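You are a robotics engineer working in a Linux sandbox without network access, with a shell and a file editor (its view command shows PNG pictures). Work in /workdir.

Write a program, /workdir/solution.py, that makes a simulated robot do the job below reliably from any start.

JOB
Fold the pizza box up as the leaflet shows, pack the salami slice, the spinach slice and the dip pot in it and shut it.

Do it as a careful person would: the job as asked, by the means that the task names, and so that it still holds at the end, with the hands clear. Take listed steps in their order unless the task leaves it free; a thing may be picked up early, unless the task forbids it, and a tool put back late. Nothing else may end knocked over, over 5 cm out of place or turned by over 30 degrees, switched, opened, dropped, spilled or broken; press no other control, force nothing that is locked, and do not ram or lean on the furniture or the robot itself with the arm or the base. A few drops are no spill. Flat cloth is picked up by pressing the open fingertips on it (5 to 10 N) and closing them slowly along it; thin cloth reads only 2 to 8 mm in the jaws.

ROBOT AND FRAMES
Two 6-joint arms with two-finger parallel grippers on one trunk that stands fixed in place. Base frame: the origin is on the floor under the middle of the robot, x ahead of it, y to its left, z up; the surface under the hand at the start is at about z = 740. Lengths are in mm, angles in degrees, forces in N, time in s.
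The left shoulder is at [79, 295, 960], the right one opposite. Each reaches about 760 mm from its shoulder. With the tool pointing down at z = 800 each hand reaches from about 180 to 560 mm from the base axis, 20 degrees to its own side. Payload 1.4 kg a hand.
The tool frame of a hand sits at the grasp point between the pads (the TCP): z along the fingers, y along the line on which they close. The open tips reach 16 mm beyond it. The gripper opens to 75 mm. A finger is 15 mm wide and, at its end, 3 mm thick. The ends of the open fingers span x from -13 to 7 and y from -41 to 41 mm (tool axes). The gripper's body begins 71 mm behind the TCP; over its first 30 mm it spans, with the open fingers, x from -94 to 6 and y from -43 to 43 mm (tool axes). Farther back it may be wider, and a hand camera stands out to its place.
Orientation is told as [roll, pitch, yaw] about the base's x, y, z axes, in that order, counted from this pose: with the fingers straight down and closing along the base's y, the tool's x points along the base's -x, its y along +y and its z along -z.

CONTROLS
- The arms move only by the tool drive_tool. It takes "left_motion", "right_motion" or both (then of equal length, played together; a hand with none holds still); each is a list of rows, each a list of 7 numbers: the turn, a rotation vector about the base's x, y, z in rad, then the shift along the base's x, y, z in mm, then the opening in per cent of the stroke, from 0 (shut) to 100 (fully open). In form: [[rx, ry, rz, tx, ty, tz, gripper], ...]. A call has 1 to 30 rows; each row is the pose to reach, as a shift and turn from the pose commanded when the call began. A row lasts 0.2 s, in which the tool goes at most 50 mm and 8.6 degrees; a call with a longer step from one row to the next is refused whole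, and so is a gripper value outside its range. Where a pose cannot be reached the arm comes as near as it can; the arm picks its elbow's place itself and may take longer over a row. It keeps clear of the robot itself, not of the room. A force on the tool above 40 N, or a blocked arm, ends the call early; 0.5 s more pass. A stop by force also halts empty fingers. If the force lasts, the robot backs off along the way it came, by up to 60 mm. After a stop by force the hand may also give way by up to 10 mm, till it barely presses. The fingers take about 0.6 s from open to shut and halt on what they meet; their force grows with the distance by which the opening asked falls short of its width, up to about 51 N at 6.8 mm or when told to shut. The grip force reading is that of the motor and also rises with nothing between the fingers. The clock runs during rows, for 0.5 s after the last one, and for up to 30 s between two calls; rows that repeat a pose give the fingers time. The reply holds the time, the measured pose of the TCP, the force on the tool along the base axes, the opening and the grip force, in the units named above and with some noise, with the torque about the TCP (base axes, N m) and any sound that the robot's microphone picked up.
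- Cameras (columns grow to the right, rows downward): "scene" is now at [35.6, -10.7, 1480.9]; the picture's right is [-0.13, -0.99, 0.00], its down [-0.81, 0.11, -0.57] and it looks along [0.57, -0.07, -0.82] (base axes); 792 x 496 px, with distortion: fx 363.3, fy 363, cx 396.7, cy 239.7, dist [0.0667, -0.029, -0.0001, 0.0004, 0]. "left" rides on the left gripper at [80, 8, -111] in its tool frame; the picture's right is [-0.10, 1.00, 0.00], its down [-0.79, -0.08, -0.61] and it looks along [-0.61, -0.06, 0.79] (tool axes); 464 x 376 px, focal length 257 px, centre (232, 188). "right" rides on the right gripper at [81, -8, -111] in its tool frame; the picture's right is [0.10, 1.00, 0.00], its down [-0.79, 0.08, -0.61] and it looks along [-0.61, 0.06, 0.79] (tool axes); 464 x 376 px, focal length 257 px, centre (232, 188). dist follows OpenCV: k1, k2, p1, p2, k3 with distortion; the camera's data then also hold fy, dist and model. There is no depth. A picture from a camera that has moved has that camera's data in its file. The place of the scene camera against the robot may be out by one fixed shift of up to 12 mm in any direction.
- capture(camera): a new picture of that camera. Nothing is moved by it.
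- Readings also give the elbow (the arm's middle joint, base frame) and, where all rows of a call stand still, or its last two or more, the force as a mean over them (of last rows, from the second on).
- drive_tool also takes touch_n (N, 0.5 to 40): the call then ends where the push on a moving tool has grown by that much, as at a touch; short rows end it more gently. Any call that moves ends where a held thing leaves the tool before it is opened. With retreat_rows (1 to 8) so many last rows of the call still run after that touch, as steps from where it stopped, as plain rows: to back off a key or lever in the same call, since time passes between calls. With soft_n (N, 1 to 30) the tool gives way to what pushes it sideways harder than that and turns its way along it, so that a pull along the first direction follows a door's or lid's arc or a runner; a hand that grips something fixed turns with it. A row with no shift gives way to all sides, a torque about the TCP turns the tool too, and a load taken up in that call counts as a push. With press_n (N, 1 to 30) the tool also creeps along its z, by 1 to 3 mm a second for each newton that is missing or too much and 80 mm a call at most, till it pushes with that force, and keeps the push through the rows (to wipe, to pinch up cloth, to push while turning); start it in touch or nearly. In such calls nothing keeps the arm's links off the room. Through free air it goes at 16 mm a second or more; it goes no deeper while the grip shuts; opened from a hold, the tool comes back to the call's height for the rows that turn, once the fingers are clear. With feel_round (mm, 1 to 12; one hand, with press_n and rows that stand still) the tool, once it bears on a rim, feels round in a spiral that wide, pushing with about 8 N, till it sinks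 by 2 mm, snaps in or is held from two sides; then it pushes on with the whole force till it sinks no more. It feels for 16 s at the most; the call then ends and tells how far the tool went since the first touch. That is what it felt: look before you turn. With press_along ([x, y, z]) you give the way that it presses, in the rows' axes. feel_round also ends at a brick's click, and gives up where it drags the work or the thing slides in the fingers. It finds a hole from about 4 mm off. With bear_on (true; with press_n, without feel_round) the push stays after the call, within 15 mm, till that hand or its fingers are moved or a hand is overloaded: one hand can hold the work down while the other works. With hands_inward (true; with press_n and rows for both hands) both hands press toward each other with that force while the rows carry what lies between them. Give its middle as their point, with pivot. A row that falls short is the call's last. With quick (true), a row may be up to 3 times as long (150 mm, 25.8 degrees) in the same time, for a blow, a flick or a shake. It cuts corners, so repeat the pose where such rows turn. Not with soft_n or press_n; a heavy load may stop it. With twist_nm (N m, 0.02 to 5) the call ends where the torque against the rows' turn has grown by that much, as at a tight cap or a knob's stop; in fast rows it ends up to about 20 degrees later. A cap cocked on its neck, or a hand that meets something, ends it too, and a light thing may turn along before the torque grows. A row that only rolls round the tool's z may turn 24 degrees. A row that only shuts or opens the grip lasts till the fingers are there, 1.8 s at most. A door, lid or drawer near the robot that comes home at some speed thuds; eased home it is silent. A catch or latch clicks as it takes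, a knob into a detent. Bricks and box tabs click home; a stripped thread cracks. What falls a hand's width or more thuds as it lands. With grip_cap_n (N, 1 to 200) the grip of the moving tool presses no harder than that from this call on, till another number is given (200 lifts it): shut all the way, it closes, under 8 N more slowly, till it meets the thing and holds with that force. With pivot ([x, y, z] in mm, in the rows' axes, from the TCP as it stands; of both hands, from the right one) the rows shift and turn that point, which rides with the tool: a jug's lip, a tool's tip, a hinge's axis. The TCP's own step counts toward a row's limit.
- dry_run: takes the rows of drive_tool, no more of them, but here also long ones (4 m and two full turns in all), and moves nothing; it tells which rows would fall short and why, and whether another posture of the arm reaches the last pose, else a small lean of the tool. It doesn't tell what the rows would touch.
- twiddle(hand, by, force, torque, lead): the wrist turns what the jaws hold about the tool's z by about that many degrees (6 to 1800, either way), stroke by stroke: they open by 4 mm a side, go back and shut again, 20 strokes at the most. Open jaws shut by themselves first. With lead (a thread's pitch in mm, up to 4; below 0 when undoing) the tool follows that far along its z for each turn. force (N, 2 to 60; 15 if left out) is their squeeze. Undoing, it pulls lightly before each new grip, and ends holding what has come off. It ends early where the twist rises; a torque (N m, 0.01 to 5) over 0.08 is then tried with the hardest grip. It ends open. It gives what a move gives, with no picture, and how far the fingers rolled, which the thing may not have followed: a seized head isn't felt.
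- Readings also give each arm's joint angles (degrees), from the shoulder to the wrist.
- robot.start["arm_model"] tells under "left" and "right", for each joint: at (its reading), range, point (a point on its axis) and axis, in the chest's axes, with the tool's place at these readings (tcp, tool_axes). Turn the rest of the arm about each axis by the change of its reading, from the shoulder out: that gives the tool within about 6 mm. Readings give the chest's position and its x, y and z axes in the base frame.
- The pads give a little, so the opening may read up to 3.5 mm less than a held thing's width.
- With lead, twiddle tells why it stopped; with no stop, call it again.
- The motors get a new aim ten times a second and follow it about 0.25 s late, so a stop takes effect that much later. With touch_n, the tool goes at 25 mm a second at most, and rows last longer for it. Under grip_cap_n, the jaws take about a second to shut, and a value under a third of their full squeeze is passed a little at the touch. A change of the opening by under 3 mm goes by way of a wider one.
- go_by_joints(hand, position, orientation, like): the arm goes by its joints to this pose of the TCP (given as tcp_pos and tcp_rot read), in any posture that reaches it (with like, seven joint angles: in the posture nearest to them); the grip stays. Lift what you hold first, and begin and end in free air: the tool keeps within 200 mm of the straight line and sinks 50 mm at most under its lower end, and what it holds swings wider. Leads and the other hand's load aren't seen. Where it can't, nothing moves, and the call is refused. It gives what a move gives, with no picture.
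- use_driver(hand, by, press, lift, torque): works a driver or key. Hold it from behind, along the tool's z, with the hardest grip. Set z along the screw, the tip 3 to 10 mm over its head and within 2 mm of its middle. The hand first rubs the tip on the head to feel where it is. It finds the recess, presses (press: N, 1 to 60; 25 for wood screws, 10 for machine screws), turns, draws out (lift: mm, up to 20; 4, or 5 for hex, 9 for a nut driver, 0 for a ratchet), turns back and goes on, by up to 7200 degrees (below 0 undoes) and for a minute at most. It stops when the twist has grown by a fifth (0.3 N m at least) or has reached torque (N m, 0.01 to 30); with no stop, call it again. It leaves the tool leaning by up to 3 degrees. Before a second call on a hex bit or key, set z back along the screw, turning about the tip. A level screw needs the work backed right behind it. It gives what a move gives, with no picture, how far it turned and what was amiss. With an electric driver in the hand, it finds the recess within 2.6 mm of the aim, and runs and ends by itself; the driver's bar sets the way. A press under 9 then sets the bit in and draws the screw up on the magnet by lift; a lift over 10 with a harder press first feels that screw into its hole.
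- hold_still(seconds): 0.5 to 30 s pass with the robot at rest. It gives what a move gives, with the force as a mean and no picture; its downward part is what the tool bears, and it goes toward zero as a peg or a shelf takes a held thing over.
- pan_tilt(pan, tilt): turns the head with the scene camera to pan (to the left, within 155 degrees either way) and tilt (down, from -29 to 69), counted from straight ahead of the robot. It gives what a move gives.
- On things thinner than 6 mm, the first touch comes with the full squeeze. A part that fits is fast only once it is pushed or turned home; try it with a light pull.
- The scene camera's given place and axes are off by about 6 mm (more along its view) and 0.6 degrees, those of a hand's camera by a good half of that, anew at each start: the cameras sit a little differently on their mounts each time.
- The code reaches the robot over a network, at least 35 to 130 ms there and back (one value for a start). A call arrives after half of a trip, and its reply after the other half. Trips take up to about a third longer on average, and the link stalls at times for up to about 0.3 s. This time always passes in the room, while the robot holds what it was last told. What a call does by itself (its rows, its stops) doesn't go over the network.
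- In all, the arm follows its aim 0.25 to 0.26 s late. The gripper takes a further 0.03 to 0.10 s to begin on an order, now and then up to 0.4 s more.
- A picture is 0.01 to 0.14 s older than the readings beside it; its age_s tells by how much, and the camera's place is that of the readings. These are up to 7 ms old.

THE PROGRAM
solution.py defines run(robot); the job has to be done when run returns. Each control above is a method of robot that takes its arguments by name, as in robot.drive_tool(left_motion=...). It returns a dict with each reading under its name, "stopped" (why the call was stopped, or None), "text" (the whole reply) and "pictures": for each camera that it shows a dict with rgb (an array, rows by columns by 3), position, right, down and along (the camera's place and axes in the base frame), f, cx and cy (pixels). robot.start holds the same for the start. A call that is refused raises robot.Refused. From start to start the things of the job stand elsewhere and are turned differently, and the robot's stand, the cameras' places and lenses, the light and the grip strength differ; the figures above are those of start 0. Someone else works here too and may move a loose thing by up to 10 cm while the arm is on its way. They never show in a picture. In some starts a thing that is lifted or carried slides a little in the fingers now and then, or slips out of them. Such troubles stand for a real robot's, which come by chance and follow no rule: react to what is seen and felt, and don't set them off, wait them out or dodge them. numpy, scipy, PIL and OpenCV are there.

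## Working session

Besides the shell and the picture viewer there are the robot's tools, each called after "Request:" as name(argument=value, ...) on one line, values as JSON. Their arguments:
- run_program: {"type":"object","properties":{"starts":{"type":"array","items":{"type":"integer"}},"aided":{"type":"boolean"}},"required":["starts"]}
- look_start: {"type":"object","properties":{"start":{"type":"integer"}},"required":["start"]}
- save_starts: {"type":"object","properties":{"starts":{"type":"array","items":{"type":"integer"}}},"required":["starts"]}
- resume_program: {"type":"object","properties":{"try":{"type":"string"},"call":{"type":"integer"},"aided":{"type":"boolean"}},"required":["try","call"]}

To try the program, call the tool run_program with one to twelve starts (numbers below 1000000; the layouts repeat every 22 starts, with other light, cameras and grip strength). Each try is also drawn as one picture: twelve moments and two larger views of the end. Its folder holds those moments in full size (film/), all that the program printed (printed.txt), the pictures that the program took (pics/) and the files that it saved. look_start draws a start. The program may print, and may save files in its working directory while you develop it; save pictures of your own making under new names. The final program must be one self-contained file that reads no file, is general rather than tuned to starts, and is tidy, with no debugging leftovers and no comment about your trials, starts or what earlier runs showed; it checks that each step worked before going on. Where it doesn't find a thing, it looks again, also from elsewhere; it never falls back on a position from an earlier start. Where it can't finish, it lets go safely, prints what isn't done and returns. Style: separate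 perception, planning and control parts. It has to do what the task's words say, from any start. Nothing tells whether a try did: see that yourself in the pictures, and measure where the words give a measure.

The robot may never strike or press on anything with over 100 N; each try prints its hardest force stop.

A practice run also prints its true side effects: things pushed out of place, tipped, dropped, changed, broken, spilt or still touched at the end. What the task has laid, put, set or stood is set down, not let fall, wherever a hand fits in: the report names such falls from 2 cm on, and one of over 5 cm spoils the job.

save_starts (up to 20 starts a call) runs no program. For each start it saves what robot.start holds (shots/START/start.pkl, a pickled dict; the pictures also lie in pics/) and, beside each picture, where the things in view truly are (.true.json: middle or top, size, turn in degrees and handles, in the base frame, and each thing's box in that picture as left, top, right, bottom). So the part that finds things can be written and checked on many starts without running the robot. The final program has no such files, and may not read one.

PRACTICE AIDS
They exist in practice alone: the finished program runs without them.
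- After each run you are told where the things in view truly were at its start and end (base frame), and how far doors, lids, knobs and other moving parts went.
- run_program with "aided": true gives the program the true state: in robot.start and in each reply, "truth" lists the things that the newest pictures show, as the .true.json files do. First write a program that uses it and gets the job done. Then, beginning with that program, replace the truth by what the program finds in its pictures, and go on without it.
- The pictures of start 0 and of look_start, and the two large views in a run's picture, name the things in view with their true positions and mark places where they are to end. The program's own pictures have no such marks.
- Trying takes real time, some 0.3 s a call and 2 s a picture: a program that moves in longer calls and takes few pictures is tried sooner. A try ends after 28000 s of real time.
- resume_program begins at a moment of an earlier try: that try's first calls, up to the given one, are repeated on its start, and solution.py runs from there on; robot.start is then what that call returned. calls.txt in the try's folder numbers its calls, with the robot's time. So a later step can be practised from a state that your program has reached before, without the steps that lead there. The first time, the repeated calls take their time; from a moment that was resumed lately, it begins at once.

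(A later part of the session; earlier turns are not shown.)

```bash
cd /workdir; wc -l src/*.py; ls dev; cat dev/mk
```

```text
   360 src/a_geom.py
   441 src/b_see.py
   880 src/c_plan.py
   232 src/d_ctrl.py
   420 src/e_job.py
  2333 total
D50.pkl
D51.pkl
J.pkl
b2.py
bl.py
body.py
c_plan_old.txt
cal0.py
col0.py
cr.py
cr2.py
cs.py
cx.py
dr.py
e1.py
e2.py
e3.py
e4.py
e5.py
e6.py
e7.py
e8.py
ea.py
ed.py
f1.py
fd.py
fit0.py
fix.pkl
fix2.pkl
fl.py
fm.py
fr.py
gm.py
job.py
k0.py
k1.py
k2.py
ld.py
lf
lg
lib.py
lock.py
lq
me.py
mk
mkfix.py
mock.py
mont.py
nopack.py
old
ov
pm.py
py
q.py
q2.py
r1.py
rs.py
s1.py
s2.py
s3.py
s4.py
s5.py
s6.py
s7.py
sm
sv.py
tap.py
tf.py
util.py
vf.py
vt.py
x0.py
x1.py
x2.py
x3.py
x4.py
x5.py
x6.py
x7.py
#!/usr/bin/env python3
"""mk [stop=TEXT] [from=RUN_START/N] [max=N] [x=devfile]"""
import sys,glob,base64,zlib
a=dict(x.split('=') for x in sys.argv[1:]);W='/workdir/'
s=''.join(open(f).read() for f in sorted(glob.glob(W+'src/*.py'))+[W+'dev/tap.py',W+'dev/job.py']+([W+'dev/'+a['x'].removesuffix('.py')+'.py'] if 'x' in a else []))
st=None
if 'from' in a:
    r,n=a['from'].split('/');r,i=r.split('_');st=base64.b64encode(zlib.compress(open(f'{W}runs/{int(r):03d}_start{i}/state_{n}.pkl','rb').read())).decode()
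open(W+'solution.py','w').write(s+f"\nSTATE={st!r}\nSTOP={a.get('stop')!r}\nMAXN={a.get('max',9999)}\n")
compile(s,'s','exec')
```

```bash
cd /workdir; cat src/e_job.py
```

```text
# =====================================================================================
# The job
# =====================================================================================

@dataclass
class Step:
    """A step of the job: how it is planned and done, the rest angles that it should leave,
    and the least that will do for the sum of the first `counted` of them."""
    title: str
    plan: object
    act: object
    leaves: dict
    least: float = 0.0
    attempts: int = 8
    counted: int = 1

    def progress(self, box):
        return sum(box.angles[name] for name in list(self.leaves)[:self.counted])


class Job:
    SURVEY = {"left": [(40, -5, 90, 83, 90, 0), (28, 14, 76, 82, 97, -90), (42, 14, 76, 82, 97, 85), (48, 28, 52, 80, 90, 0)],
              "right": [(55, 12, 75, 82, 90, 0), (48, 25, 48, 80, 90, 0), (42, 32, 53, 82, 85, -70), (20, 22, 64, 80, 90, 0)]}

    def __init__(self, robot):
        self.tracker, self.room = Tracker(), Room()
        self.hands = Hands(robot, self.tracker, self.room)
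        self.packed, self.variant, self.lid_height = {}, 0, np.inf
        self.roll = Step("roll the front wall", roll_task, self.roll_front, {"front wall": 89, "wall top": 80, "inner wall": 100}, 82)
        self.steps = [
            *(self.flap_step(f"{side} side", 152, 85, 79) for side in HANDS),
            self.flap_step("inner wall", 0, 18, 13),
            *(self.ear_step(f"{side} front ear", 144, 78) for side in HANDS),
            self.roll,
            *(self.ear_step(f"{side} back ear", 148, 82) for side in HANDS),
            self.flap_step("lid flap", 108, 58, 48),
            *(self.flap_step(f"{side} lid wing", 160, 88, 83) for side in HANDS),
            Step("raise the lid", lambda box: raise_task(self.room, box), self.raise_lid, {"back wall": 38, "lid": 34}, 27),
        ]

    @property
    def box(self):
        return self.tracker.box

    def flap_step(self, name, last, rest, least):
        return Step(f"fold the {name}", lambda box: flap_task(box, name),
                    lambda option: self.fold_flap(option, name, last), {name: rest}, least, 30)

    def ear_step(self, name, last, least):
        return Step(f"fold the {name}", lambda box: ear_task(box, name, last + 6 * (box.angles[name] > 70)),
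                    self.fold_ear, {name: least + 5}, least)

    def run(self):
        unfinished = "find the things on the table"
        try:
            self.survey()
            while self.steps:
                unfinished = self.steps[0].title
                self.fold(self.steps[0])
                self.steps.pop(0)
            unfinished = self.roll.title
            self.check_front()
            while len(self.packed) < len(FOODS):
                name = min(set(FOODS) - set(self.packed), key=lambda name: awkwardness(name, self.room.things[name][0]))
                unfinished = f"pack the {name}"
                self.persist(9, lambda: self.pack(name))
            unfinished = "shut the lid"
            self.persist(4, self.shut)
            print("The box is folded, packed and shut.")
        except Trouble as trouble:
            print(f"Not done: {unfinished}, and what comes after it ({trouble}).")
            self.hands.withdraw()
        with contextlib.suppress(Trouble):
            self.hands.park(*HANDS)

    def persist(self, attempts, attempt):
        """Repeats an attempt till it reports success, freeing the hands after each mishap."""
        reason = "it did not hold"
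        for _ in range(attempts):
            try:
                if attempt():
                    return
            except Impasse:
                raise
            except Trouble as trouble:
                reason = trouble
                self.hands.withdraw()
        raise Trouble(reason)

    # ----- looking round

    def survey(self):
        """Finds the box and what stands about it, and learns the errors of the arms from these views."""
        views = []
        for swing in (0, 12, -8):
            for hand in HANDS:
                self.hands.park(other_hand(hand))
                for q in self.SURVEY[hand]:
                    self.hands.travel(hand, np.add(q, [swing, 0, 0, 0, 0, 0]), STROKE)
                    views.append(self.hands.snap(hand))
                if hand not in self.tracker.mounts:
                    self.tracker.find_mount(views[-4:])
            if len(self.tracker.find(views[-8:])) >= 5:
                corner, leaflet, board = find_fixtures([self.tracker.prepare(view) for view in views], self.box)
                if leaflet is not None and board is not None:
                    break
        else:
            raise Trouble("the box, the leaflet or the board was not found")
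        self.room.furnish(corner, leaflet, board)
        self.tracker.leaflet = leaflet
        for name in FOODS:
            self.note_food(name, find_food(views, name, board, 200, self.support))
        for name in FOODS:
            self.locate(name)

    def support(self, where):
        """How high above the table a thing lies at a place."""
        for frame_, size in ((self.box.where, np.array([160, 170, CARD])), self.room.things["board"]):
            if (np.abs((invert(frame_) @ where)[:2, 3]) < size[:2] / 2 + 12).all():
                return size[2]
        return 0.0

    def note_food(self, name, where):
        if where is not None:
            self.room.things.pop(name, None)
            self.packed.pop(name, None)
            inside = invert(self.box.where) @ where
            if np.abs(inside[:2, 3]).max() < 80:
                self.packed[name] = inside
            else:
                self.room.things[name] = (where, FOODS[name])
        return where is not None

    def locate(self, name):
        """Looks for a food where it was last seen, then about the box and the board. Gives how far it has moved."""
        board = self.room.things["board"]
        last = self.box.where @ self.packed[name] if name in self.packed else self.room.things.get(name, board)[0]
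        for around in (last, self.box.where, board[0]):
            for views in self.hands.looks(around[:3, 3], 3):
                where = find_food(views, name, around, 200, self.support)
                if self.note_food(name, where):
                    return apart(where, last)[0]
        raise Trouble(f"the {name} was not found")

    def review_board(self):
        """Finds the board and the foods on it anew."""
        things = self.room.things
        *_, views = self.hands.looks(things["board"][0][:3, 3], 2)
        board = find_board(views, things["board"][0], (112, 112, 20))
        if board is not None:
            things["board"] = (board, BOARD)
        for name in FOODS.keys() & things.keys():
            self.note_food(name, find_food(views, name, things[name][0], 120, self.support))

    # ----- bringing the box within reach

    def arrange(self, task, later=(), elsewhere=False):
        """The best option for a task, after sliding the box to a better place if need be; None if there is none."""
        if elsewhere:
            margin, goal = find_station(self.room, self.box, task, (), elsewhere)
            if margin > GOOD:
                self.slide_box(goal)
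        for _ in range(8 * bool(task.options)):
            option = choose(self.room, task, self.box.where)
            fits = self.room.space(task.cloud, task.needs, self.box.where) > 2
            if fits and option.margin >= GOOD:
                return option
            margin, goal = find_station(self.room, self.box, task, [plan() for plan in later])
            if fits and option.margin > max(ENOUGH, margin - 2):
                return option
            if margin < ENOUGH:
                break
            self.slide_box(goal)
        return None

    def slide_box(self, goal):
        hands, start = self.hands, self.box.where
        hand, key, path = plan_slide(self.room, self.box, goal)
        if len(path) < 2:
            raise Trouble("the box cannot be moved")
        hands.park(other_hand(hand))
        loose = key.but(squeeze=0)
        hands.approach(hand, loose.idle(70), loose.idle(0 if key.squeeze else 8))
        hands.do(hand, [key.but(gap=12, squeeze=0), key, key, key] if key.squeeze else key.touchdown())
        keys = [key.placed(invert(start) @ place) for place in path]
        drag = -0.5 * key.force[2] * unit(keys[-1].point - key.point + 1e-6 * X)
        end = keys[-1].but(squeeze=0)
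        hands.do(hand, [*(each.but(force=each.force + drag) for each in keys + keys[-1:] * 3), end, end.idle(), end.idle(4), end.idle(70)], 15)
        self.tracker.expect(replace(self.box, where=path[-1]))
        hands.measure()

    # ----- folding

    def fold(self, step):
        """Does a step again and again till its creases are seen to rest where they should, after two mishaps elsewhere."""
        def later_task(count):
            box = self.box
            for each in self.steps[:count]:
                box = box.folded(each.leaves)
            return lambda: self.steps[count].plan(box)

        def attempt():
            if self.hands.doubted:
                self.hands.measure(*step.leaves)
            task, before = step.plan(self.box).varied(self.variant), step.progress(self.box)
            elsewhere = len(mishaps) > 1
            if elsewhere:
                mishaps.clear()
            option = self.arrange(task, [later_task(count) for count in range(1, min(3, len(self.steps)))], elsewhere)
            if not option:
                raise Impasse("there is no place for the box at which the hands can do it")
            try:
                self.hands.park(option.hand if option.holds else other_hand(option.hand))
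                step.act(option)
                self.tracker.expect(self.box.folded(step.leaves))
            except Trouble as trouble:
                print(f"Trying to {step.title}: {trouble}.")
                mishaps.append(trouble)
                self.hands.withdraw()
            self.hands.measure(*step.leaves)
            self.variant += step.progress(self.box) < before + 4
            return step.progress(self.box) >= step.least

        self.variant, mishaps = 0, []
        self.persist(step.attempts, attempt)
        if step is self.roll:
            self.tracker.lock(Roll.LATCHED)

    def check_front(self):
        """Rolls the front wall once more if it has worked loose."""
        self.tracker.lock({})
        self.persist(2, lambda: self.hands.measure(*self.roll.leaves) or True)
        if self.roll.progress(self.box) < self.roll.least - 4:
            self.fold(self.roll)
        self.tracker.lock(Roll.LATCHED)

    def fold_flap(self, option, name, last):
        """Crimps a panel that lies low; strokes one that stands high enough over, as it springs back by a good third."""
        hands, hand, flap, rest = self.hands, option.hand, option.move, self.box.angles[name]
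        low, further = rest < 27, (7 if flap.stiff else 2) * (rest > 72)
        hands.approach(hand, flap.hover(), (flap.straddle(self.variant) if low else flap.reach(rest)).idle(8))
        for keys, grip in flap.crimp(self.variant) if low else flap.stroke(rest, last + further):
            hands.do(hand, keys, 45 if low and not flap.stiff else 30, grip_cap_n=grip)
        if keys[-1].gap < 30:
            hands.wait(2 + 0.85 * further)
        hands.do(hand, flap.release(keys))

    def fold_ear(self, option):
        hands, hand, ear = self.hands, option.hand, option.move
        hands.hold(other_hand(hand), option.holds[0])
        hands.approach(hand, ear.hover(), ear.reach()[0].idle(26))
        hands.do(hand, ear.reach(), 15)
        hands.grip(hand, 0)
        if hands.gap(hand) < 1:
            raise Trouble("the ear is not in the jaws")
        hands.do(hand, ear.fold(ear.first, ear.last))
        hands.wait(8)
        hands.do(hand, ear.leave(), 15)
        hands.park(hand)
        hands.let_go()

    def roll_front(self, option):
        """Rolls the double wall; the other hand first holds the box, then presses the tabs into their slots."""
        hands, hand, roll = self.hands, option.hand, option.move
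        helper, (hold, press) = other_hand(hand), option.holds
        hands.hold(helper, hold)
        hands.approach(hand, *roll.come)
        hands.heard = ""
        hands.do(hand, roll.up, 12)
        hands.do(hand, roll.over, 12)
        for _ in range(6):
            with contextlib.suppress(Trouble):
                hands.do(hand, roll.seat(hands.gap(hand), hands.tip(hand)[2, 3] - TABLE), 12)
            if hands.gap(hand) < 13 and hands.tip(hand)[2, 3] < TABLE + 22:
                break
        before = hands.tip(hand)[:3, 3]
        hands.let_go()
        shifted = shift((hands.tip(hand)[:3, 3] - before) * [1, 1, 0]) @ self.box.where
        self.tracker.expect(Box(shifted, self.box.angles).folded(Roll.PINCHED))
        hands.approach(helper, press.idle(50), press.idle(8), unsure=4)
        for force in (0, 4, 8, 14, 18, 22, 25, 28):
            if hands.heard.count("click") < 2:
                hands.do(helper, [press.but(force=-force * UP)], 8)
                hands.wait(0.5 + force / 10)
        hands.do(helper, [press.idle(), press.idle(40)], 15)
        hands.park(helper)
        hands.do(hand, roll.leave, 12)

    def raise_lid(self, option):
        hands, hand, move = self.hands, option.hand, option.move
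        hands.hold(other_hand(hand), option.holds[0])
        hands.approach(hand, *move.come)
        for keys in (move.lift, move.push, move.leave):
            hands.do(hand, keys, 15)
        hands.let_go()

    def shut(self):
        """True once the lid has been felt to lie level with the walls, and is seen to stay down."""
        self.lid_height = np.inf
        self.fold(Step("shut the lid", shut_task, self.shut_lid, {"back wall": 87, "lid": 93}, Shut.TUCKED, 5, 2))
        return self.lid_height < 58

    def shut_lid(self, option):
        hands, hand, move = self.hands, option.hand, option.move
        if not option.holds:
            hands.hold(hand, move)
            hands.wait(25)
            self.lid_height = hands.tip(hand)[2, 3] - TABLE
            hands.let_go()
            return
        helper, tuck = other_hand(hand), option.holds[0]
        hands.approach(helper, *tuck.come)
        hands.do(helper, [tuck.stop], 10)
        hands.holding = {helper: tuck.stop.placed(self.box.where)}
        hands.go(hand, move.hover)
        hands.do(hand, move.push, 15)
        hands.holding = {hand: move.push[-1].placed(self.box.where)}
        hands.do(helper, [tuck.stop.moved(-30 * Y), tuck.come[0]], 15)
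        self.tracker.expect(Box(self.box.where @ shift(-8 * Y), self.box.angles).folded(Shut.UPRIGHT))
        hands.measure("lid", "lid flap")
        hover, near, *bend = tuck.bend(self.box.angles["lid"], self.box.angles["lid flap"])
        hands.go(helper, hover)
        hands.do(helper, [near], 15)
        hands.settle(helper, near, self.box.where, 2.5)
        hands.do(helper, bend, 12)
        hands.holding = {helper: tuck.horn.placed(self.box.where)}
        hands.do(hand, move.cross, 15)
        hands.holding = {hand: move.press.placed(self.box.where)}
        hands.do(helper, tuck.leave, 6)
        hands.wait(25)
        hands.let_go()

    # ----- packing

    def pack(self, name):
        """Puts a food into the box; true once it is seen to lie there."""
        hands = self.hands
        if hands.doubted:
            hands.measure()
        if self.locate(name) > 18:
            self.review_board()
        if name in self.packed:
            return True
        option = self.arrange(pack_task(self.room, self.box, name, self.packed), [lambda: shut_task(self.box)])
        if not option:
            self.relay(name)
            return False
        self.put_in(option.hand, option.move, name, self.pick(option.hand, option.move, name))
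        self.note_food(name, self.box.where @ option.move.slot)
        hands.measure()
        self.locate(name)
        return name in self.packed

    def relay(self, name):
        """Lays a food that no hand can pack from where it lies in a handier place on the board."""
        option = self.arrange(relay_task(self.room, self.box, name))
        if not option:
            raise Trouble(f"the {name} cannot be reached")
        hand, move, board = option.hand, option.move, self.room.things["board"][0]
        source = self.pick(hand, move, name)
        self.hands.play({hand: move.way(hand, source, board)}, np.eye(4), 15)
        self.check_grip(hand, move)
        self.set_down(hand, move.down, board)
        self.note_food(name, board @ move.slot)

    def pick(self, hand, move, name):
        """Grips a food after a close look, which tells best where it lies between the jaws, and gives that place."""
        hands, where, across = self.hands, self.room.things[name][0], move.grasp.axes[:, 1] * [1, 1, 0]
        hands.park(other_hand(hand))
        hands.travel(hand, ARMS[hand].joints(where @ move.wide.idle(60).tip()), STROKE)
        seen = find_food([self.tracker.prepare(hands.snap(hand))], name, where, 24, self.support)
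        if seen is None or apart(seen, where)[0] > 22 or abs(sind(yaw_of(seen) - yaw_of(where))) > 0.2:
            raise Trouble(f"the {name} is not where it was")
        offset = invert(where) @ seen
        where = where @ pose(turn(UP, (yaw_of(offset) + 90) % 180 - 90), across * (across @ offset[:3, 3]))
        hands.play({hand: [move.wide.idle(28)]}, where)
        hands.settle(hand, move.wide.idle(28), where, 2)
        hands.play({hand: [move.wide] * 2}, where, 8)
        hands.grip(hand, 0, grip_cap_n=14)
        self.check_grip(hand, move)
        return where

    def check_grip(self, hand, move):
        if abs(self.hands.gap(hand) - move.grasp.gap) > 12:
            raise Trouble("the food is not in the jaws")

    def slippage(self, hand, move, name):
        """How far the gripped food is seen to lie along the pads from where it should, in its own frame."""
        meant, along = self.hands.tip(hand) @ invert(move.grasp.tip()), unit(np.cross(move.grasp.axes[:, 1], UP))
        seen = find_food([self.tracker.prepare(self.hands.snap(hand))], name, meant, 24, lambda _: meant[2, 3] - TABLE)
        return NOWHERE if seen is None else along * np.clip(along @ carry(invert(meant), seen[:3, 3]), -25, 25)

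    def put_in(self, hand, move, name, source):
        """Sets the gripped food down in the box, or back where it lay if the box has gone."""
        hands, way = self.hands, move.way(hand, source, self.box.where)
        try:
            hands.play({hand: way}, np.eye(4), 15)
            self.check_grip(hand, move)
            hands.make_sure(hand, load=move.load)
            down = move.down.moved(-move.slot[:3, :3] @ self.slippage(hand, move, name))
            hands.do(hand, [down.idle(move.lift), down.idle(62)], 15)
            hands.settle(hand, down.idle(62), self.box.where)
        except Trouble:
            self.check_grip(hand, move)
            reached = np.argmin([apart(key.tip(), hands.tip(hand))[0] for key in way])
            hands.play({hand: way[reached::-1]}, np.eye(4), 15)
            self.set_down(hand, move.grasp, source)
            raise
        self.set_down(hand, down, self.box.where)

    def set_down(self, hand, key, where):
        loose = key.idle().but(gap=max(key.gap, self.hands.gap(hand)) + 8, squeeze=0)
        self.hands.play({hand: [key.idle(8), key.idle(2), *[key.idle(-1)] * 2]}, where, 10)
        self.hands.play({hand: [*[loose] * 4, loose.idle(80)]}, where, 12)


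def run(robot):
    Job(robot).run()
```

```bash
cd /workdir; cat src/b_see.py
```

```text
# =====================================================================================
# Perception
# =====================================================================================

def ramp(values, none, full):
    return np.clip((values - none) / (full - none), 0, 1)


class View:
    """A hand camera's picture and that camera's pose (x right, y down, z ahead)."""

    def __init__(self, picture, hand, motors, gaps):
        self.hand, self.motors, self.gaps = hand, motors, gaps
        self.camera = pose(np.column_stack([picture[axis] for axis in ("right", "down", "along")]), picture["position"])
        self.focus, self.centre = picture["f"], np.array([picture["cx"], picture["cy"]]) - 0.5
        rgb = cv2.GaussianBlur(np.asarray(picture["rgb"], np.float32), (0, 0), 0.6)
        grey_gripper = np.median(rgb[-32:-4, 150:-150], axis=(0, 1)) * [1, 1, 0.96]
        self.rgb = (rgb * grey_gripper.mean() / grey_gripper / 185).astype(np.float32)
        red, green, blue = np.moveaxis(self.rgb + 0.005, -1, 0)
        self.grey = ramp(blue / red, 0.73, 0.89)
        self.white = self.grey * ramp(blue, 0.36, 0.52)
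        self.wood = red * ramp(green / red, 0.66, 0.74) * ramp(blue / red, 0.85, 0.75) * ramp(blue / green, 0.6, 0.7)
        self.paleness = (blue - 0.45 * red) / 0.4
        self.free = np.ones(red.shape, np.float32)

    def project(self, points, where=np.eye(4)):
        """Pixels of points given in the frame `where`; far outside the picture if behind the camera."""
        local = carry(invert(self.camera) @ where, points)
        return self.centre + self.focus * local[..., :2] / np.maximum(local[..., 2:], 1)

    def rays(self, pixels, where=np.eye(4)):
        """The camera's place and the rays through pixels, in the frame `where`."""
        camera, flat = invert(where) @ self.camera, (pixels - self.centre) / self.focus
        return camera[:3, 3], flat @ camera[:3, :2].T + camera[:3, 2]

    def land(self, pixels, height):
        """Where the rays through pixels meet a level plane."""
        eye, rays = self.rays(pixels)
        return eye + rays * (height - eye[2]) / np.minimum(rays[..., 2:], -0.01)

    @staticmethod
    def read(image, pixels):
        shape, pixels = pixels.shape[:-1], np.clip(pixels, -9, 9999).astype(np.float32)
        pixels = pixels.reshape(-1, shape[-1], 2)
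        return cv2.remap(image, pixels, None, cv2.INTER_LINEAR).reshape(shape + image.shape[2:])

    def shows(self, pixels):
        return self.read(self.free, pixels) > 0.99

    def hide(self, points):
        """Leaves out the part of the picture that a convex thing covers."""
        points = points[carry(invert(self.camera), points)[:, 2] > 15]
        if len(points) > 2:
            hull = cv2.convexHull(self.project(points).astype(np.int32))
            cv2.fillConvexPoly(self.free, hull, 0)
            cv2.polylines(self.free, [hull], True, 0, 6)

    def hide_balls(self, middles, radii):
        for middle, radius in zip(middles, radii):
            self.hide(middle + (radius + 4) * unit(grid(*[[-1, -0.3, 0.3, 1]] * 3)))

    def hide_hand(self, tip, gap):
        finger = np.array([(x, y, z) for x, z, back in ((6, 0, 3), (-6, 0, 3), (6, -72, 25), (-80, -82, 25))
                           for y in (0, back)], float)
        for side in (-1, 1):
            self.hide(carry(tip, (finger + gap / 2 * Y) * [1, side, 1]))
        self.hide(carry(tip, grid([-94, 8], [-gap / 2 - 45, gap / 2 + 45], [-66, -140])))


def find_fingertips(views, expected):
    """Pixels of the two open fingertips, which stay dark while the background changes from view to view."""
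    zoom, span = 4, 30
    brightest, found = np.max([view.rgb[..., 0] for view in views], 0), []
    for middle in expected + [0, 8]:
        pixels = middle + grid(*[np.arange(-span, span, 1 / zoom)] * 2)[:, ::-1].reshape(2 * span * zoom, -1, 2)
        patch = View.read(brightest, pixels)
        finger = np.percentile(patch, 5)
        around = cv2.dilate(cv2.blur(patch, (9, 9)), np.ones((31, 31)))
        dark = (patch < (finger + around) / 2) & (patch < 0.75) | (around < 1.5 * finger)
        _, labels, sizes, _ = cv2.connectedComponentsWithStats(dark.astype(np.uint8))
        if len(sizes) < 2:
            return None
        blob = pixels[labels == 1 + sizes[1:, cv2.CC_STAT_AREA].argmax()]
        found.append(blob[:50 * zoom ** 2].mean(0))
    return np.array(found)


class Outline:
    """The points at which a view should show a white face of the box ending, with probes to either side."""

    def __init__(self, view, box, reach):
        self.reach, frames = reach, box.frames()
        eye, _ = view.rays(view.centre, box.where)
        self.panel = np.repeat(np.arange(len(PANELS)), [2 * len(panel.rim) for panel in PANELS.values()])
        self.flat = np.vstack([panel.rim + s * CARD / 2 * UP for panel in PANELS.values() for s in (1, -1)])
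        ways = np.vstack([panel.rim_way @ frames[name][:3, :3].T for name, panel in PANELS.items() for _ in (1, -1)])
        points = self.points(box)
        across = unit(np.cross(ways, points - eye))
        seen = [box.meet(eye, points + step * across - eye) for step in (reach, 0.25, -0.25, -reach)]
        whites = np.array([white for _, white in seen])
        keep = (whites[0] == whites[1]) & (np.abs(whites[1] - whites[2]) == 1) & (whites[2] == whites[3])
        nearest = np.minimum(seen[1][0], seen[2][0])
        keep &= np.abs(nearest - 1) < 0.03
        keep &= np.abs((ways * unit(points - eye)).sum(1)) < 0.93
        self.inward = (across * np.where(whites[0], 1, -1)[:, None])[keep]
        self.panel, self.flat, self.ways = self.panel[keep], self.flat[keep], ways[keep]

    def points(self, box):
        moves = np.array(list(box.frames().values()))[self.panel]
        return (moves[:, :3, :3] @ self.flat[..., None])[..., 0] + moves[:, :3, 3]

    def match(self, view, box, span):
        """For each point: whether it shows, whether an edge is found within `span` pixels, where, and its normal."""
        points = self.points(box)
        pixels = view.project(points, box.where)
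        normals = unit((view.project(points + self.ways, box.where) - pixels)[:, ::-1] * [1, -1] + 1e-9)
        normals *= np.sign(((view.project(points + self.inward, box.where) - pixels) * normals).sum(1))[:, None]
        steps = np.arange(-span - 3, span + 3.1, 0.5)
        lines = pixels[:, None] + steps[:, None] * normals[:, None]
        pale, white, shown = view.read(view.paleness, lines), view.read(view.white, lines), view.shows(lines)
        rise = pale[:, 8:-4] - pale[:, 4:-8]
        likely = rise * white[:, 12:] * (1.2 - np.minimum(white[:, 3:-9], white[:, :-12])) * shown[:, 12:] * shown[:, :-12]
        likely *= 1 - 0.4 * (steps[6:-6] / span) ** 2
        rows, best = np.arange(len(points)), np.clip(likely.argmax(1), 2, rise.shape[1] - 3)
        best += np.argmax([rise[rows, best + k] for k in (-1, 0, 1)], 0) - 1
        before, peak, after = (rise[rows, best + k] for k in (-1, 0, 1))
        offset = steps[6:-6][best] + np.clip(0.25 * (after - before) / np.maximum(2 * peak - before - after, 1e-4), -0.5, 0.5)
        shows = shown[:, len(steps) // 2 - 6] & shown[:, len(steps) // 2 + 6]
        return shows, shows & (likely.max(1) > 0.08), pixels + offset[:, None] * normals, normals


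def search_shape(probes, around, spans, step, doubt=0.3):
    """The place near `around` (within spans of x, y and yaw) at which a shape shows best, and its score.
    Each probe is a view, an image that is bright on the shape, points on its rim and steps into it."""
    moves = grid(*(np.arange(-(span // size), span // size + 1) * size for span, size in zip(spans, (step, step, step / 2.5))))
    places = around @ on_table(*moves.T, -TABLE)
    scores = -((moves / np.maximum(spans, 1)) ** 2).sum(1)
    for view, image, rim, inward in probes:
        for part in np.array_split(np.arange(len(places)), 1 + len(places) // 1000):
            inside, outside = (view.project(rim + sense * inward, places[part]) for sense in (1, -1))
            contrast = view.read(image, inside) - view.read(image, outside)
            scores[part] += ((contrast - doubt) * view.shows(inside) * view.shows(outside)).sum(1)
    return places[scores.argmax()], scores.max()


def search_place(views, box, span, swing):
    """The box shifted by up to `span` and turned by up to `swing` to where its outline fits best."""
    step, probes = max(span / 16, 3.0), []
    for view in views:
        outline = Outline(view, box, step if step > 3 else 1.5)
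        some = slice(None, None, int(step / 2))
        probes.append((view, view.white, outline.points(box)[some], outline.reach * outline.inward[some]))
    return replace(box, where=search_shape(probes, box.where, (span, span, swing), step)[0])


def likeness(views, boxes, moving=PANELS):
    """How well each of some boxes, which differ in the `moving` panels, covers what looks like card."""
    swept = np.vstack([carry(box.where, box.cloud(moving)) for box in boxes])
    scores = np.zeros(len(boxes))
    for view in views:
        area = np.zeros_like(view.free)
        cv2.fillConvexPoly(area, cv2.convexHull(np.clip(view.project(swept), -999, 1999).astype(np.int32)), 1)
        rows, columns = np.nonzero(area * view.free)
        stride = 1 + len(rows) // 5000
        rows, columns = rows[::stride], columns[::stride]
        pixels, card = np.column_stack([columns, rows]), (0.75 * view.grey + 0.25 * view.white)[rows, columns] - 0.6
        behind, still = boxes[0].meet(*view.rays(pixels, boxes[0].where), [name for name in PANELS if name not in moving])
        for index, box in enumerate(boxes):
            depth, white = box.meet(*view.rays(pixels, box.where), moving)
            scores[index] += card @ (np.where(depth < behind, white, still) > 0)
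    return scores


def crispness(views, boxes):
    """How well the outline of each of some boxes, whose place is known exactly, lies on edges in the pictures."""
    matches = [[Outline(view, box, 1.6).match(view, box, 2) for view in views] for box in boxes]
    return np.array([sum(found.sum() - 0.6 * shows.sum() for shows, found, _, _ in each) for each in matches])


def search_angles(views, box, names, step=2.5, by_edges=False):
    """The box with one or two creases at the angles at which it looks most like the pictures; more turn as one."""
    moving = list(names)
    for other, panel in PANELS.items():
        moving += [other] * (panel.parent in moving and other not in moving)
    angles = grid(*[np.arange(-5, 108, step)] * (2 if len(names) == 2 else 1)) + np.zeros(len(names))
    angles = np.vstack([[box.angles[name] for name in names], angles])
    boxes = [box.folded(dict(zip(names, each))) for each in angles]
    scores = likeness(views, boxes, moving) - np.abs(angles - angles[0]).max(1) / 5
    return boxes[np.argmax(scores + 6 * crispness(views, boxes) if by_edges else scores)]


def search_box(views, box, unknown):
    """The box with its unknown creases and, in turn with them, its place fitted to the pictures."""
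    if len(unknown) > 1:
        box = search_angles(views, box, unknown, 8)
    for _ in range(2):
        for name in unknown:
            box = search_angles(views, box, [name])
        box = search_place(views, box, 15, 5)
    return box


def fit_outline(view, guess, model, count):
    """Fits a model to the edges in a view, beginning with those of the box `guess`. `model` turns `count`
    parameters, which scatter about zero by one, into a camera pose and a box. Gives the parameters,
    their covariance, and how many outline points should show and how many fit."""
    values, box = np.zeros(count), guess
    for span, widest in ((9, 60), (5, 5), (3, 3)):
        outline = Outline(view, box, 1.6)
        shows, found, edges, normals = outline.match(view, box, span)

        def misses(trial):
            view.camera, shape = model(trial)
            return ((view.project(outline.points(shape), shape.where) - edges) * normals).sum(1) * found

        slopes = np.column_stack([misses(values + 0.05 * way) for way in np.eye(count)])
        slopes = (slopes - misses(values)[:, None]) / 0.05
        for scale in np.geomspace(widest, max(span / 6, 0.6), 10):
            miss = misses(values)
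            weights = 0.4 / (1 + (miss / scale) ** 2) ** 2
            sharpness = slopes.T @ (weights[:, None] * slopes) + np.eye(count)
            values -= np.linalg.solve(sharpness, slopes.T @ (weights * miss) + values)
        view.camera, box = model(values)
    return values, invert(sharpness), shows.sum(), (shows & found & (np.abs(misses(values)) < 1.6)).sum()


class Tracker:
    """One Gaussian belief about the box's place, its creases, and the errors of both arms and their cameras."""

    CREASES = [name for name in PANELS if name != "floor" and not name.endswith("tab")]
    PLACE, ANGLES, ERRORS = slice(0, 3), slice(3, 17), {"left": slice(17, 32), "right": slice(32, 47)}
    FINGERTIPS = np.array([[4, -39.5, -1.5], [4, 39.5, -1.5]])

    def __init__(self):
        self.state = np.r_[350, np.zeros(46)]
        self.covariance = np.diag(np.r_[[0.3] * 17, Arm.ERROR_SPREADS, Arm.ERROR_SPREADS] ** 2)
        self.mounts, self.leaflet, self.locked = {}, None, np.zeros(len(self.state), bool)
        self.calibrate_arms()

    @property
    def box(self):
        return self.box_at(self.state)

    def box_at(self, state):
        return Box(on_table(*state[self.PLACE])).folded(dict(zip(self.CREASES, state[self.ANGLES])))

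    def camera_at(self, state, view):
        arm, errors = copy.copy(ARMS[view.hand]), state[self.ERRORS[view.hand]]
        arm.calibrate(errors)
        askew = about(self.FINGERTIPS.mean(0), from_vector(errors[12:]))
        return arm.forward(arm.from_motors(view.motors[view.hand])) @ askew @ self.mounts[view.hand]

    def calibrate_arms(self):
        for hand, arm in ARMS.items():
            arm.calibrate(self.state[self.ERRORS[hand]].copy())

    def find_mount(self, views):
        """Shifts a camera on its hand till the open fingertips show where they do in its first pictures."""
        view = views[0]
        nominal = invert(IDEAL_ARMS[view.hand].forward(view.motors[view.hand])) @ view.camera

        def fingertips(by):
            view.camera = shift(by) @ nominal
            return view.project(self.FINGERTIPS)

        found = find_fingertips(views, fingertips(NOWHERE))
        by = NOWHERE if found is None else least_squares(lambda by: (fingertips(by) - found).ravel(), NOWHERE).x
        self.mounts[view.hand] = shift(by) @ nominal

    def prepare(self, view):
        """Places a view's camera and leaves the robot itself out of its picture."""
        view.camera, other = self.camera_at(self.state, view), ARMS[other_hand(view.hand)]
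        view.free[:] = 1
        view.hide_hand(view.camera @ invert(self.mounts[view.hand]), view.gaps[view.hand])
        view.hide_balls(other.balls(other.from_motors(view.motors[other.name]), view.gaps[other.name]), other.radii)
        view.hide(grid(*np.linspace(*BEAM, 9).T))
        if self.leaflet is not None:
            view.hide(carry(self.leaflet, grid(np.linspace(-215, 215, 9), np.linspace(-4, 285, 9)) @ [X, LEAFLET_FACE]))
        return view

    def expect(self, box):
        angles = [box.angles[name] for name in self.CREASES]
        self.state = np.r_[box.where[:2, 3], yaw_of(box.where), angles, self.state[self.ANGLES.stop:]]

    def lock(self, angles):
        """From now on these creases stay at these angles."""
        self.expect(self.box.folded(angles))
        self.locked[self.ANGLES] = [name in angles for name in self.CREASES]
        self.covariance = self.covariance * np.outer(~self.locked, ~self.locked) + np.diag(0.1 * self.locked)

    def loosen(self, by, unknown=()):
        """Allows for the box having shifted by about that much, and for creases having changed."""
        creases = [6.0 if name in unknown or PANELS[name].parent in unknown else by / 6 for name in self.CREASES]
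        self.covariance = self.covariance + np.diag(np.r_[by, by, by / 3, creases, np.zeros(30)] ** 2 * ~self.locked)

    def update(self, view, guess):
        """Takes in a view if it bears out the guess. Gives None where it shows too little to tell."""
        root, target = np.linalg.cholesky(self.covariance), carry(view.camera, 250 * UP)

        def model(values):
            state = self.state + root @ values[6:]
            jitter = shift(0.5 * values[:3]) @ about(target, from_vector(0.18 * values[3:6]))
            return jitter @ self.camera_at(state, view), self.box_at(state)

        values, spread, shown, fitting = fit_outline(view, guess, model, len(self.state) + 6)
        if fitting < 0.55 * shown - 20:
            return False
        if fitting < 0.55 * shown or shown < 50:
            return None
        self.state, self.covariance = self.state + root @ values[6:], root @ spread[6:, 6:] @ root.T
        self.calibrate_arms()
        return True

    def refine(self, view, by):
        """Takes in a close view of a box that may have shifted by a little; false if it is elsewhere."""
        self.loosen(by)
        return self.update(view, self.box if by < 3 else search_place([view], self.box, 2 * by, by / 2)) is not False

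    def follow(self, views, unknown):
        """Finds the box near where it is expected, or else farther off, and the angles of the unknown creases."""
        def fit(guess):
            self.state, self.covariance = state, covariance
            self.loosen(6, unknown)
            self.expect(guess)
            return [view for view in views if self.update(self.prepare(view), self.box)]

        before, state, covariance = self.box, self.state, self.covariance
        for span, swing in ((30, 9), (140, 50)):
            shapes = [before] + [before.sprung(unknown, 0.55)] * bool(unknown and span > 30)
            starts = [search_place([self.prepare(view) for view in views], shape, span, swing) for shape in shapes]
            starts += [before] * bool(unknown and max(apart(starts[0].where, before.where)) > 8)
            guesses = [search_box(views, start, unknown) for start in starts]
            fitting = fit(guesses[likeness(views, guesses).argmax()])
            for name in unknown[-2:] if fitting else ():
                fitting = fit(search_angles(fitting or views, self.box, [name], 4, by_edges=True))
            if len(fitting) >= 2:
                return True
            self.state, self.covariance = state, covariance
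            self.calibrate_arms()
        return False

    def find(self, views):
        """Finds the flat blank anywhere before the robot, and the arms' errors with it. Gives the views that fit."""
        self.covariance[self.PLACE, self.PLACE] += np.diag([30, 30, 8]) ** 2
        self.expect(search_place([self.prepare(view) for view in views[::2]], Box(on_table(350, 50, 0)), 240, 180))
        return [view for view in views if self.update(view, search_place([self.prepare(view)], self.box, 60, 9))]


def rectangle(size, height, step):
    """Points on a level rectangle's rim, and steps into it."""
    rim, inward = [], []
    for across, along in ((X, Y), (-X, Y), (Y, X), (-Y, X)):
        half = np.r_[size[:2], 0] / 2
        for t in np.arange(step / 2 - half @ along, half @ along, step):
            rim.append(half * across + t * along + height * UP)
            inward.append(-across)
    return np.array(rim), np.array(inward)


def find_shape(views, image, rim, inward, around, spans, doubt):
    """The place of a large shape, sought coarsely and then finely, or None."""
    for step, reach in ((16, 12), (4, 5)):
        around, score = search_shape([(view, image(view), rim, reach * inward) for view in views], around, spans, step, doubt)
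        spans = np.minimum(spans, (24, 24, 8))
    return around if score > 4 else None


def find_board(views, around, spans):
    return find_shape(views, lambda view: -view.wood - view.white, *rectangle(BOARD, BOARD[2], 30), around, spans, 0.15)


def find_fixtures(views, box):
    """The table's near right corner and the leaflet's foot (x along them, y away from the robot), and the board."""
    for view in views:
        for panel in PANELS.values():
            view.hide(carry(box.where, panel.corners))
    wall = find_shape(views, lambda view: 0.2 * view.wood - view.grey, grid([0], np.arange(-180, 181, 15), [0]), -X,
                      on_table(600, -350, -67), (240, 240, 39), 0.3)
    if wall is None:
        return None, None, None
    rows = (invert(wall) @ box.where)[1, 3] - np.arange(0, 400, 5)
    ground = grid(np.arange(-1000, -10, 15), rows, [0]).reshape(-1, len(rows), 3)
    woodiness = sum(((view.read(view.wood, pixels) - 0.4) * view.shows(pixels)).sum(0)
                    for view in views for pixels in [view.project(ground, wall)])
    corner = wall @ shift(rows[np.cumsum(woodiness - 0.1).argmax()] * Y)
    foot, side = grid(np.arange(-195, 196, 30), [0], [0]), np.arange(20, 150, 30)[:, None] * LEAFLET_FACE
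    leaflet = find_shape(views, lambda view: view.white, np.vstack([foot, side - 210 * X, side + 210 * X]),
                         np.repeat([LEAFLET_FACE, X, -X], [len(foot), len(side), len(side)], 0),
                         corner @ shift([-580, 440, 0]), (360, 180, 25), 0.3)
    return corner, leaflet, find_board(views, corner @ shift([-220, 250, 0]), (200, 280, 90))


def food_images(view, name):
    """Where a picture has the colours of a slice or of the pot's label, and those that only this food has."""
    red, green, blue = np.moveaxis(view.rgb + 0.02, -1, 0)
    if name == "dip pot":
        label = ramp(green / red, 1.1, 1.3) * ramp(blue / red, 0.9, 1.05)
        return label, label
    table = np.median(np.r_[(green - blue)[view.wood > 0.35], [0.13] * 3000])
    baked = np.maximum(ramp(green - blue, 1.15 * table, 1.65 * table), ramp(red - blue, 3 * table, 3.6 * table)).astype(np.float32)
    if name == "salami slice":
        return baked, ramp(green / red, 0.58, 0.48)
    leaves = ramp(green / red, 1.0, 1.15) * ramp(blue / red, 0.95, 0.8)
    return np.maximum(baked, leaves), leaves


SLICE = np.vstack([grid([-24.5, 24.5], [-56, 52], [0, 17]), grid([-24, 24], [54], [15]), grid([-22, 22], [48], [20])])
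LABEL = turn(UP, np.arange(0, 360, 10)) @ [21, 0, 24]


def silhouette(view, solid, where, reach):
    """Points round a convex solid as a view shows it, and steps into it."""
    pixels = view.project(solid, where)
    hull = cv2.convexHull(pixels.astype(np.float32), returnPoints=False)[:, 0]
    hull = np.r_[hull, hull[0]]
    lengths = np.r_[0, np.cumsum(np.linalg.norm(np.diff(pixels[hull], axis=0), axis=1))]
    rim = np.column_stack([np.interp(np.linspace(0, lengths[-1], 50), lengths, axis) for axis in solid[hull].T])
    across = unit(np.cross(np.gradient(rim, axis=0), rim - view.rays(view.centre, where)[0]) + 1e-9)
    return rim, reach * across * np.sign((across * (solid.mean(0) - rim)).sum(1))[:, None]


def find_food(views, name, around, span, support):
    """The pose of a food's underside within `span` of `around`, or None. `support` tells how high things lie at a place."""
    solid, swing = (LABEL, 0) if name == "dip pot" else (SLICE, 90)
    marks = grid([-12, -6, 0, 6, 12], np.linspace(-0.3, 0.3, 9) * FOODS[name][1], [solid[1, 2]])
    images = [food_images(view, name) for view in views]

    def fit(start, reach, spans, step):
        return search_shape([(view, shape, *silhouette(view, solid, start, reach)) for view, (shape, _) in zip(views, images)],
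                            start, spans, step, 0.15)

    rim, inward = rectangle(FOODS[name], solid[1, 2], 12) if swing else (LABEL, -unit(LABEL * [1, 1, 0]))
    probes = [probe for view, (shape, own) in zip(views, images) for probe in ((view, shape, rim, 7 * inward), (view, own, marks + 25 * X, -25 * X))]
    around = search_shape(probes, on_table(*around[:2, 3], yaw_of(around), support(around)), (span, span, swing), 8, 0.15)[0]
    starts = [fit(around @ on_table(0, 0, flip, -TABLE), 4, (24, 24, swing / 8), 4)[0] for flip in {0, 2 * swing}]
    where, score = max((fit(start, 2, (4, 4, swing / 40), 1) for start in starts), key=lambda found: found[1])
    pixels = [view.project(marks, where) for view in views]
    marked = max((view.read(own, at) * view.shows(at)).mean() for view, (_, own), at in zip(views, images, pixels))
    return where if score > 5 and marked > 0.1 else None
```

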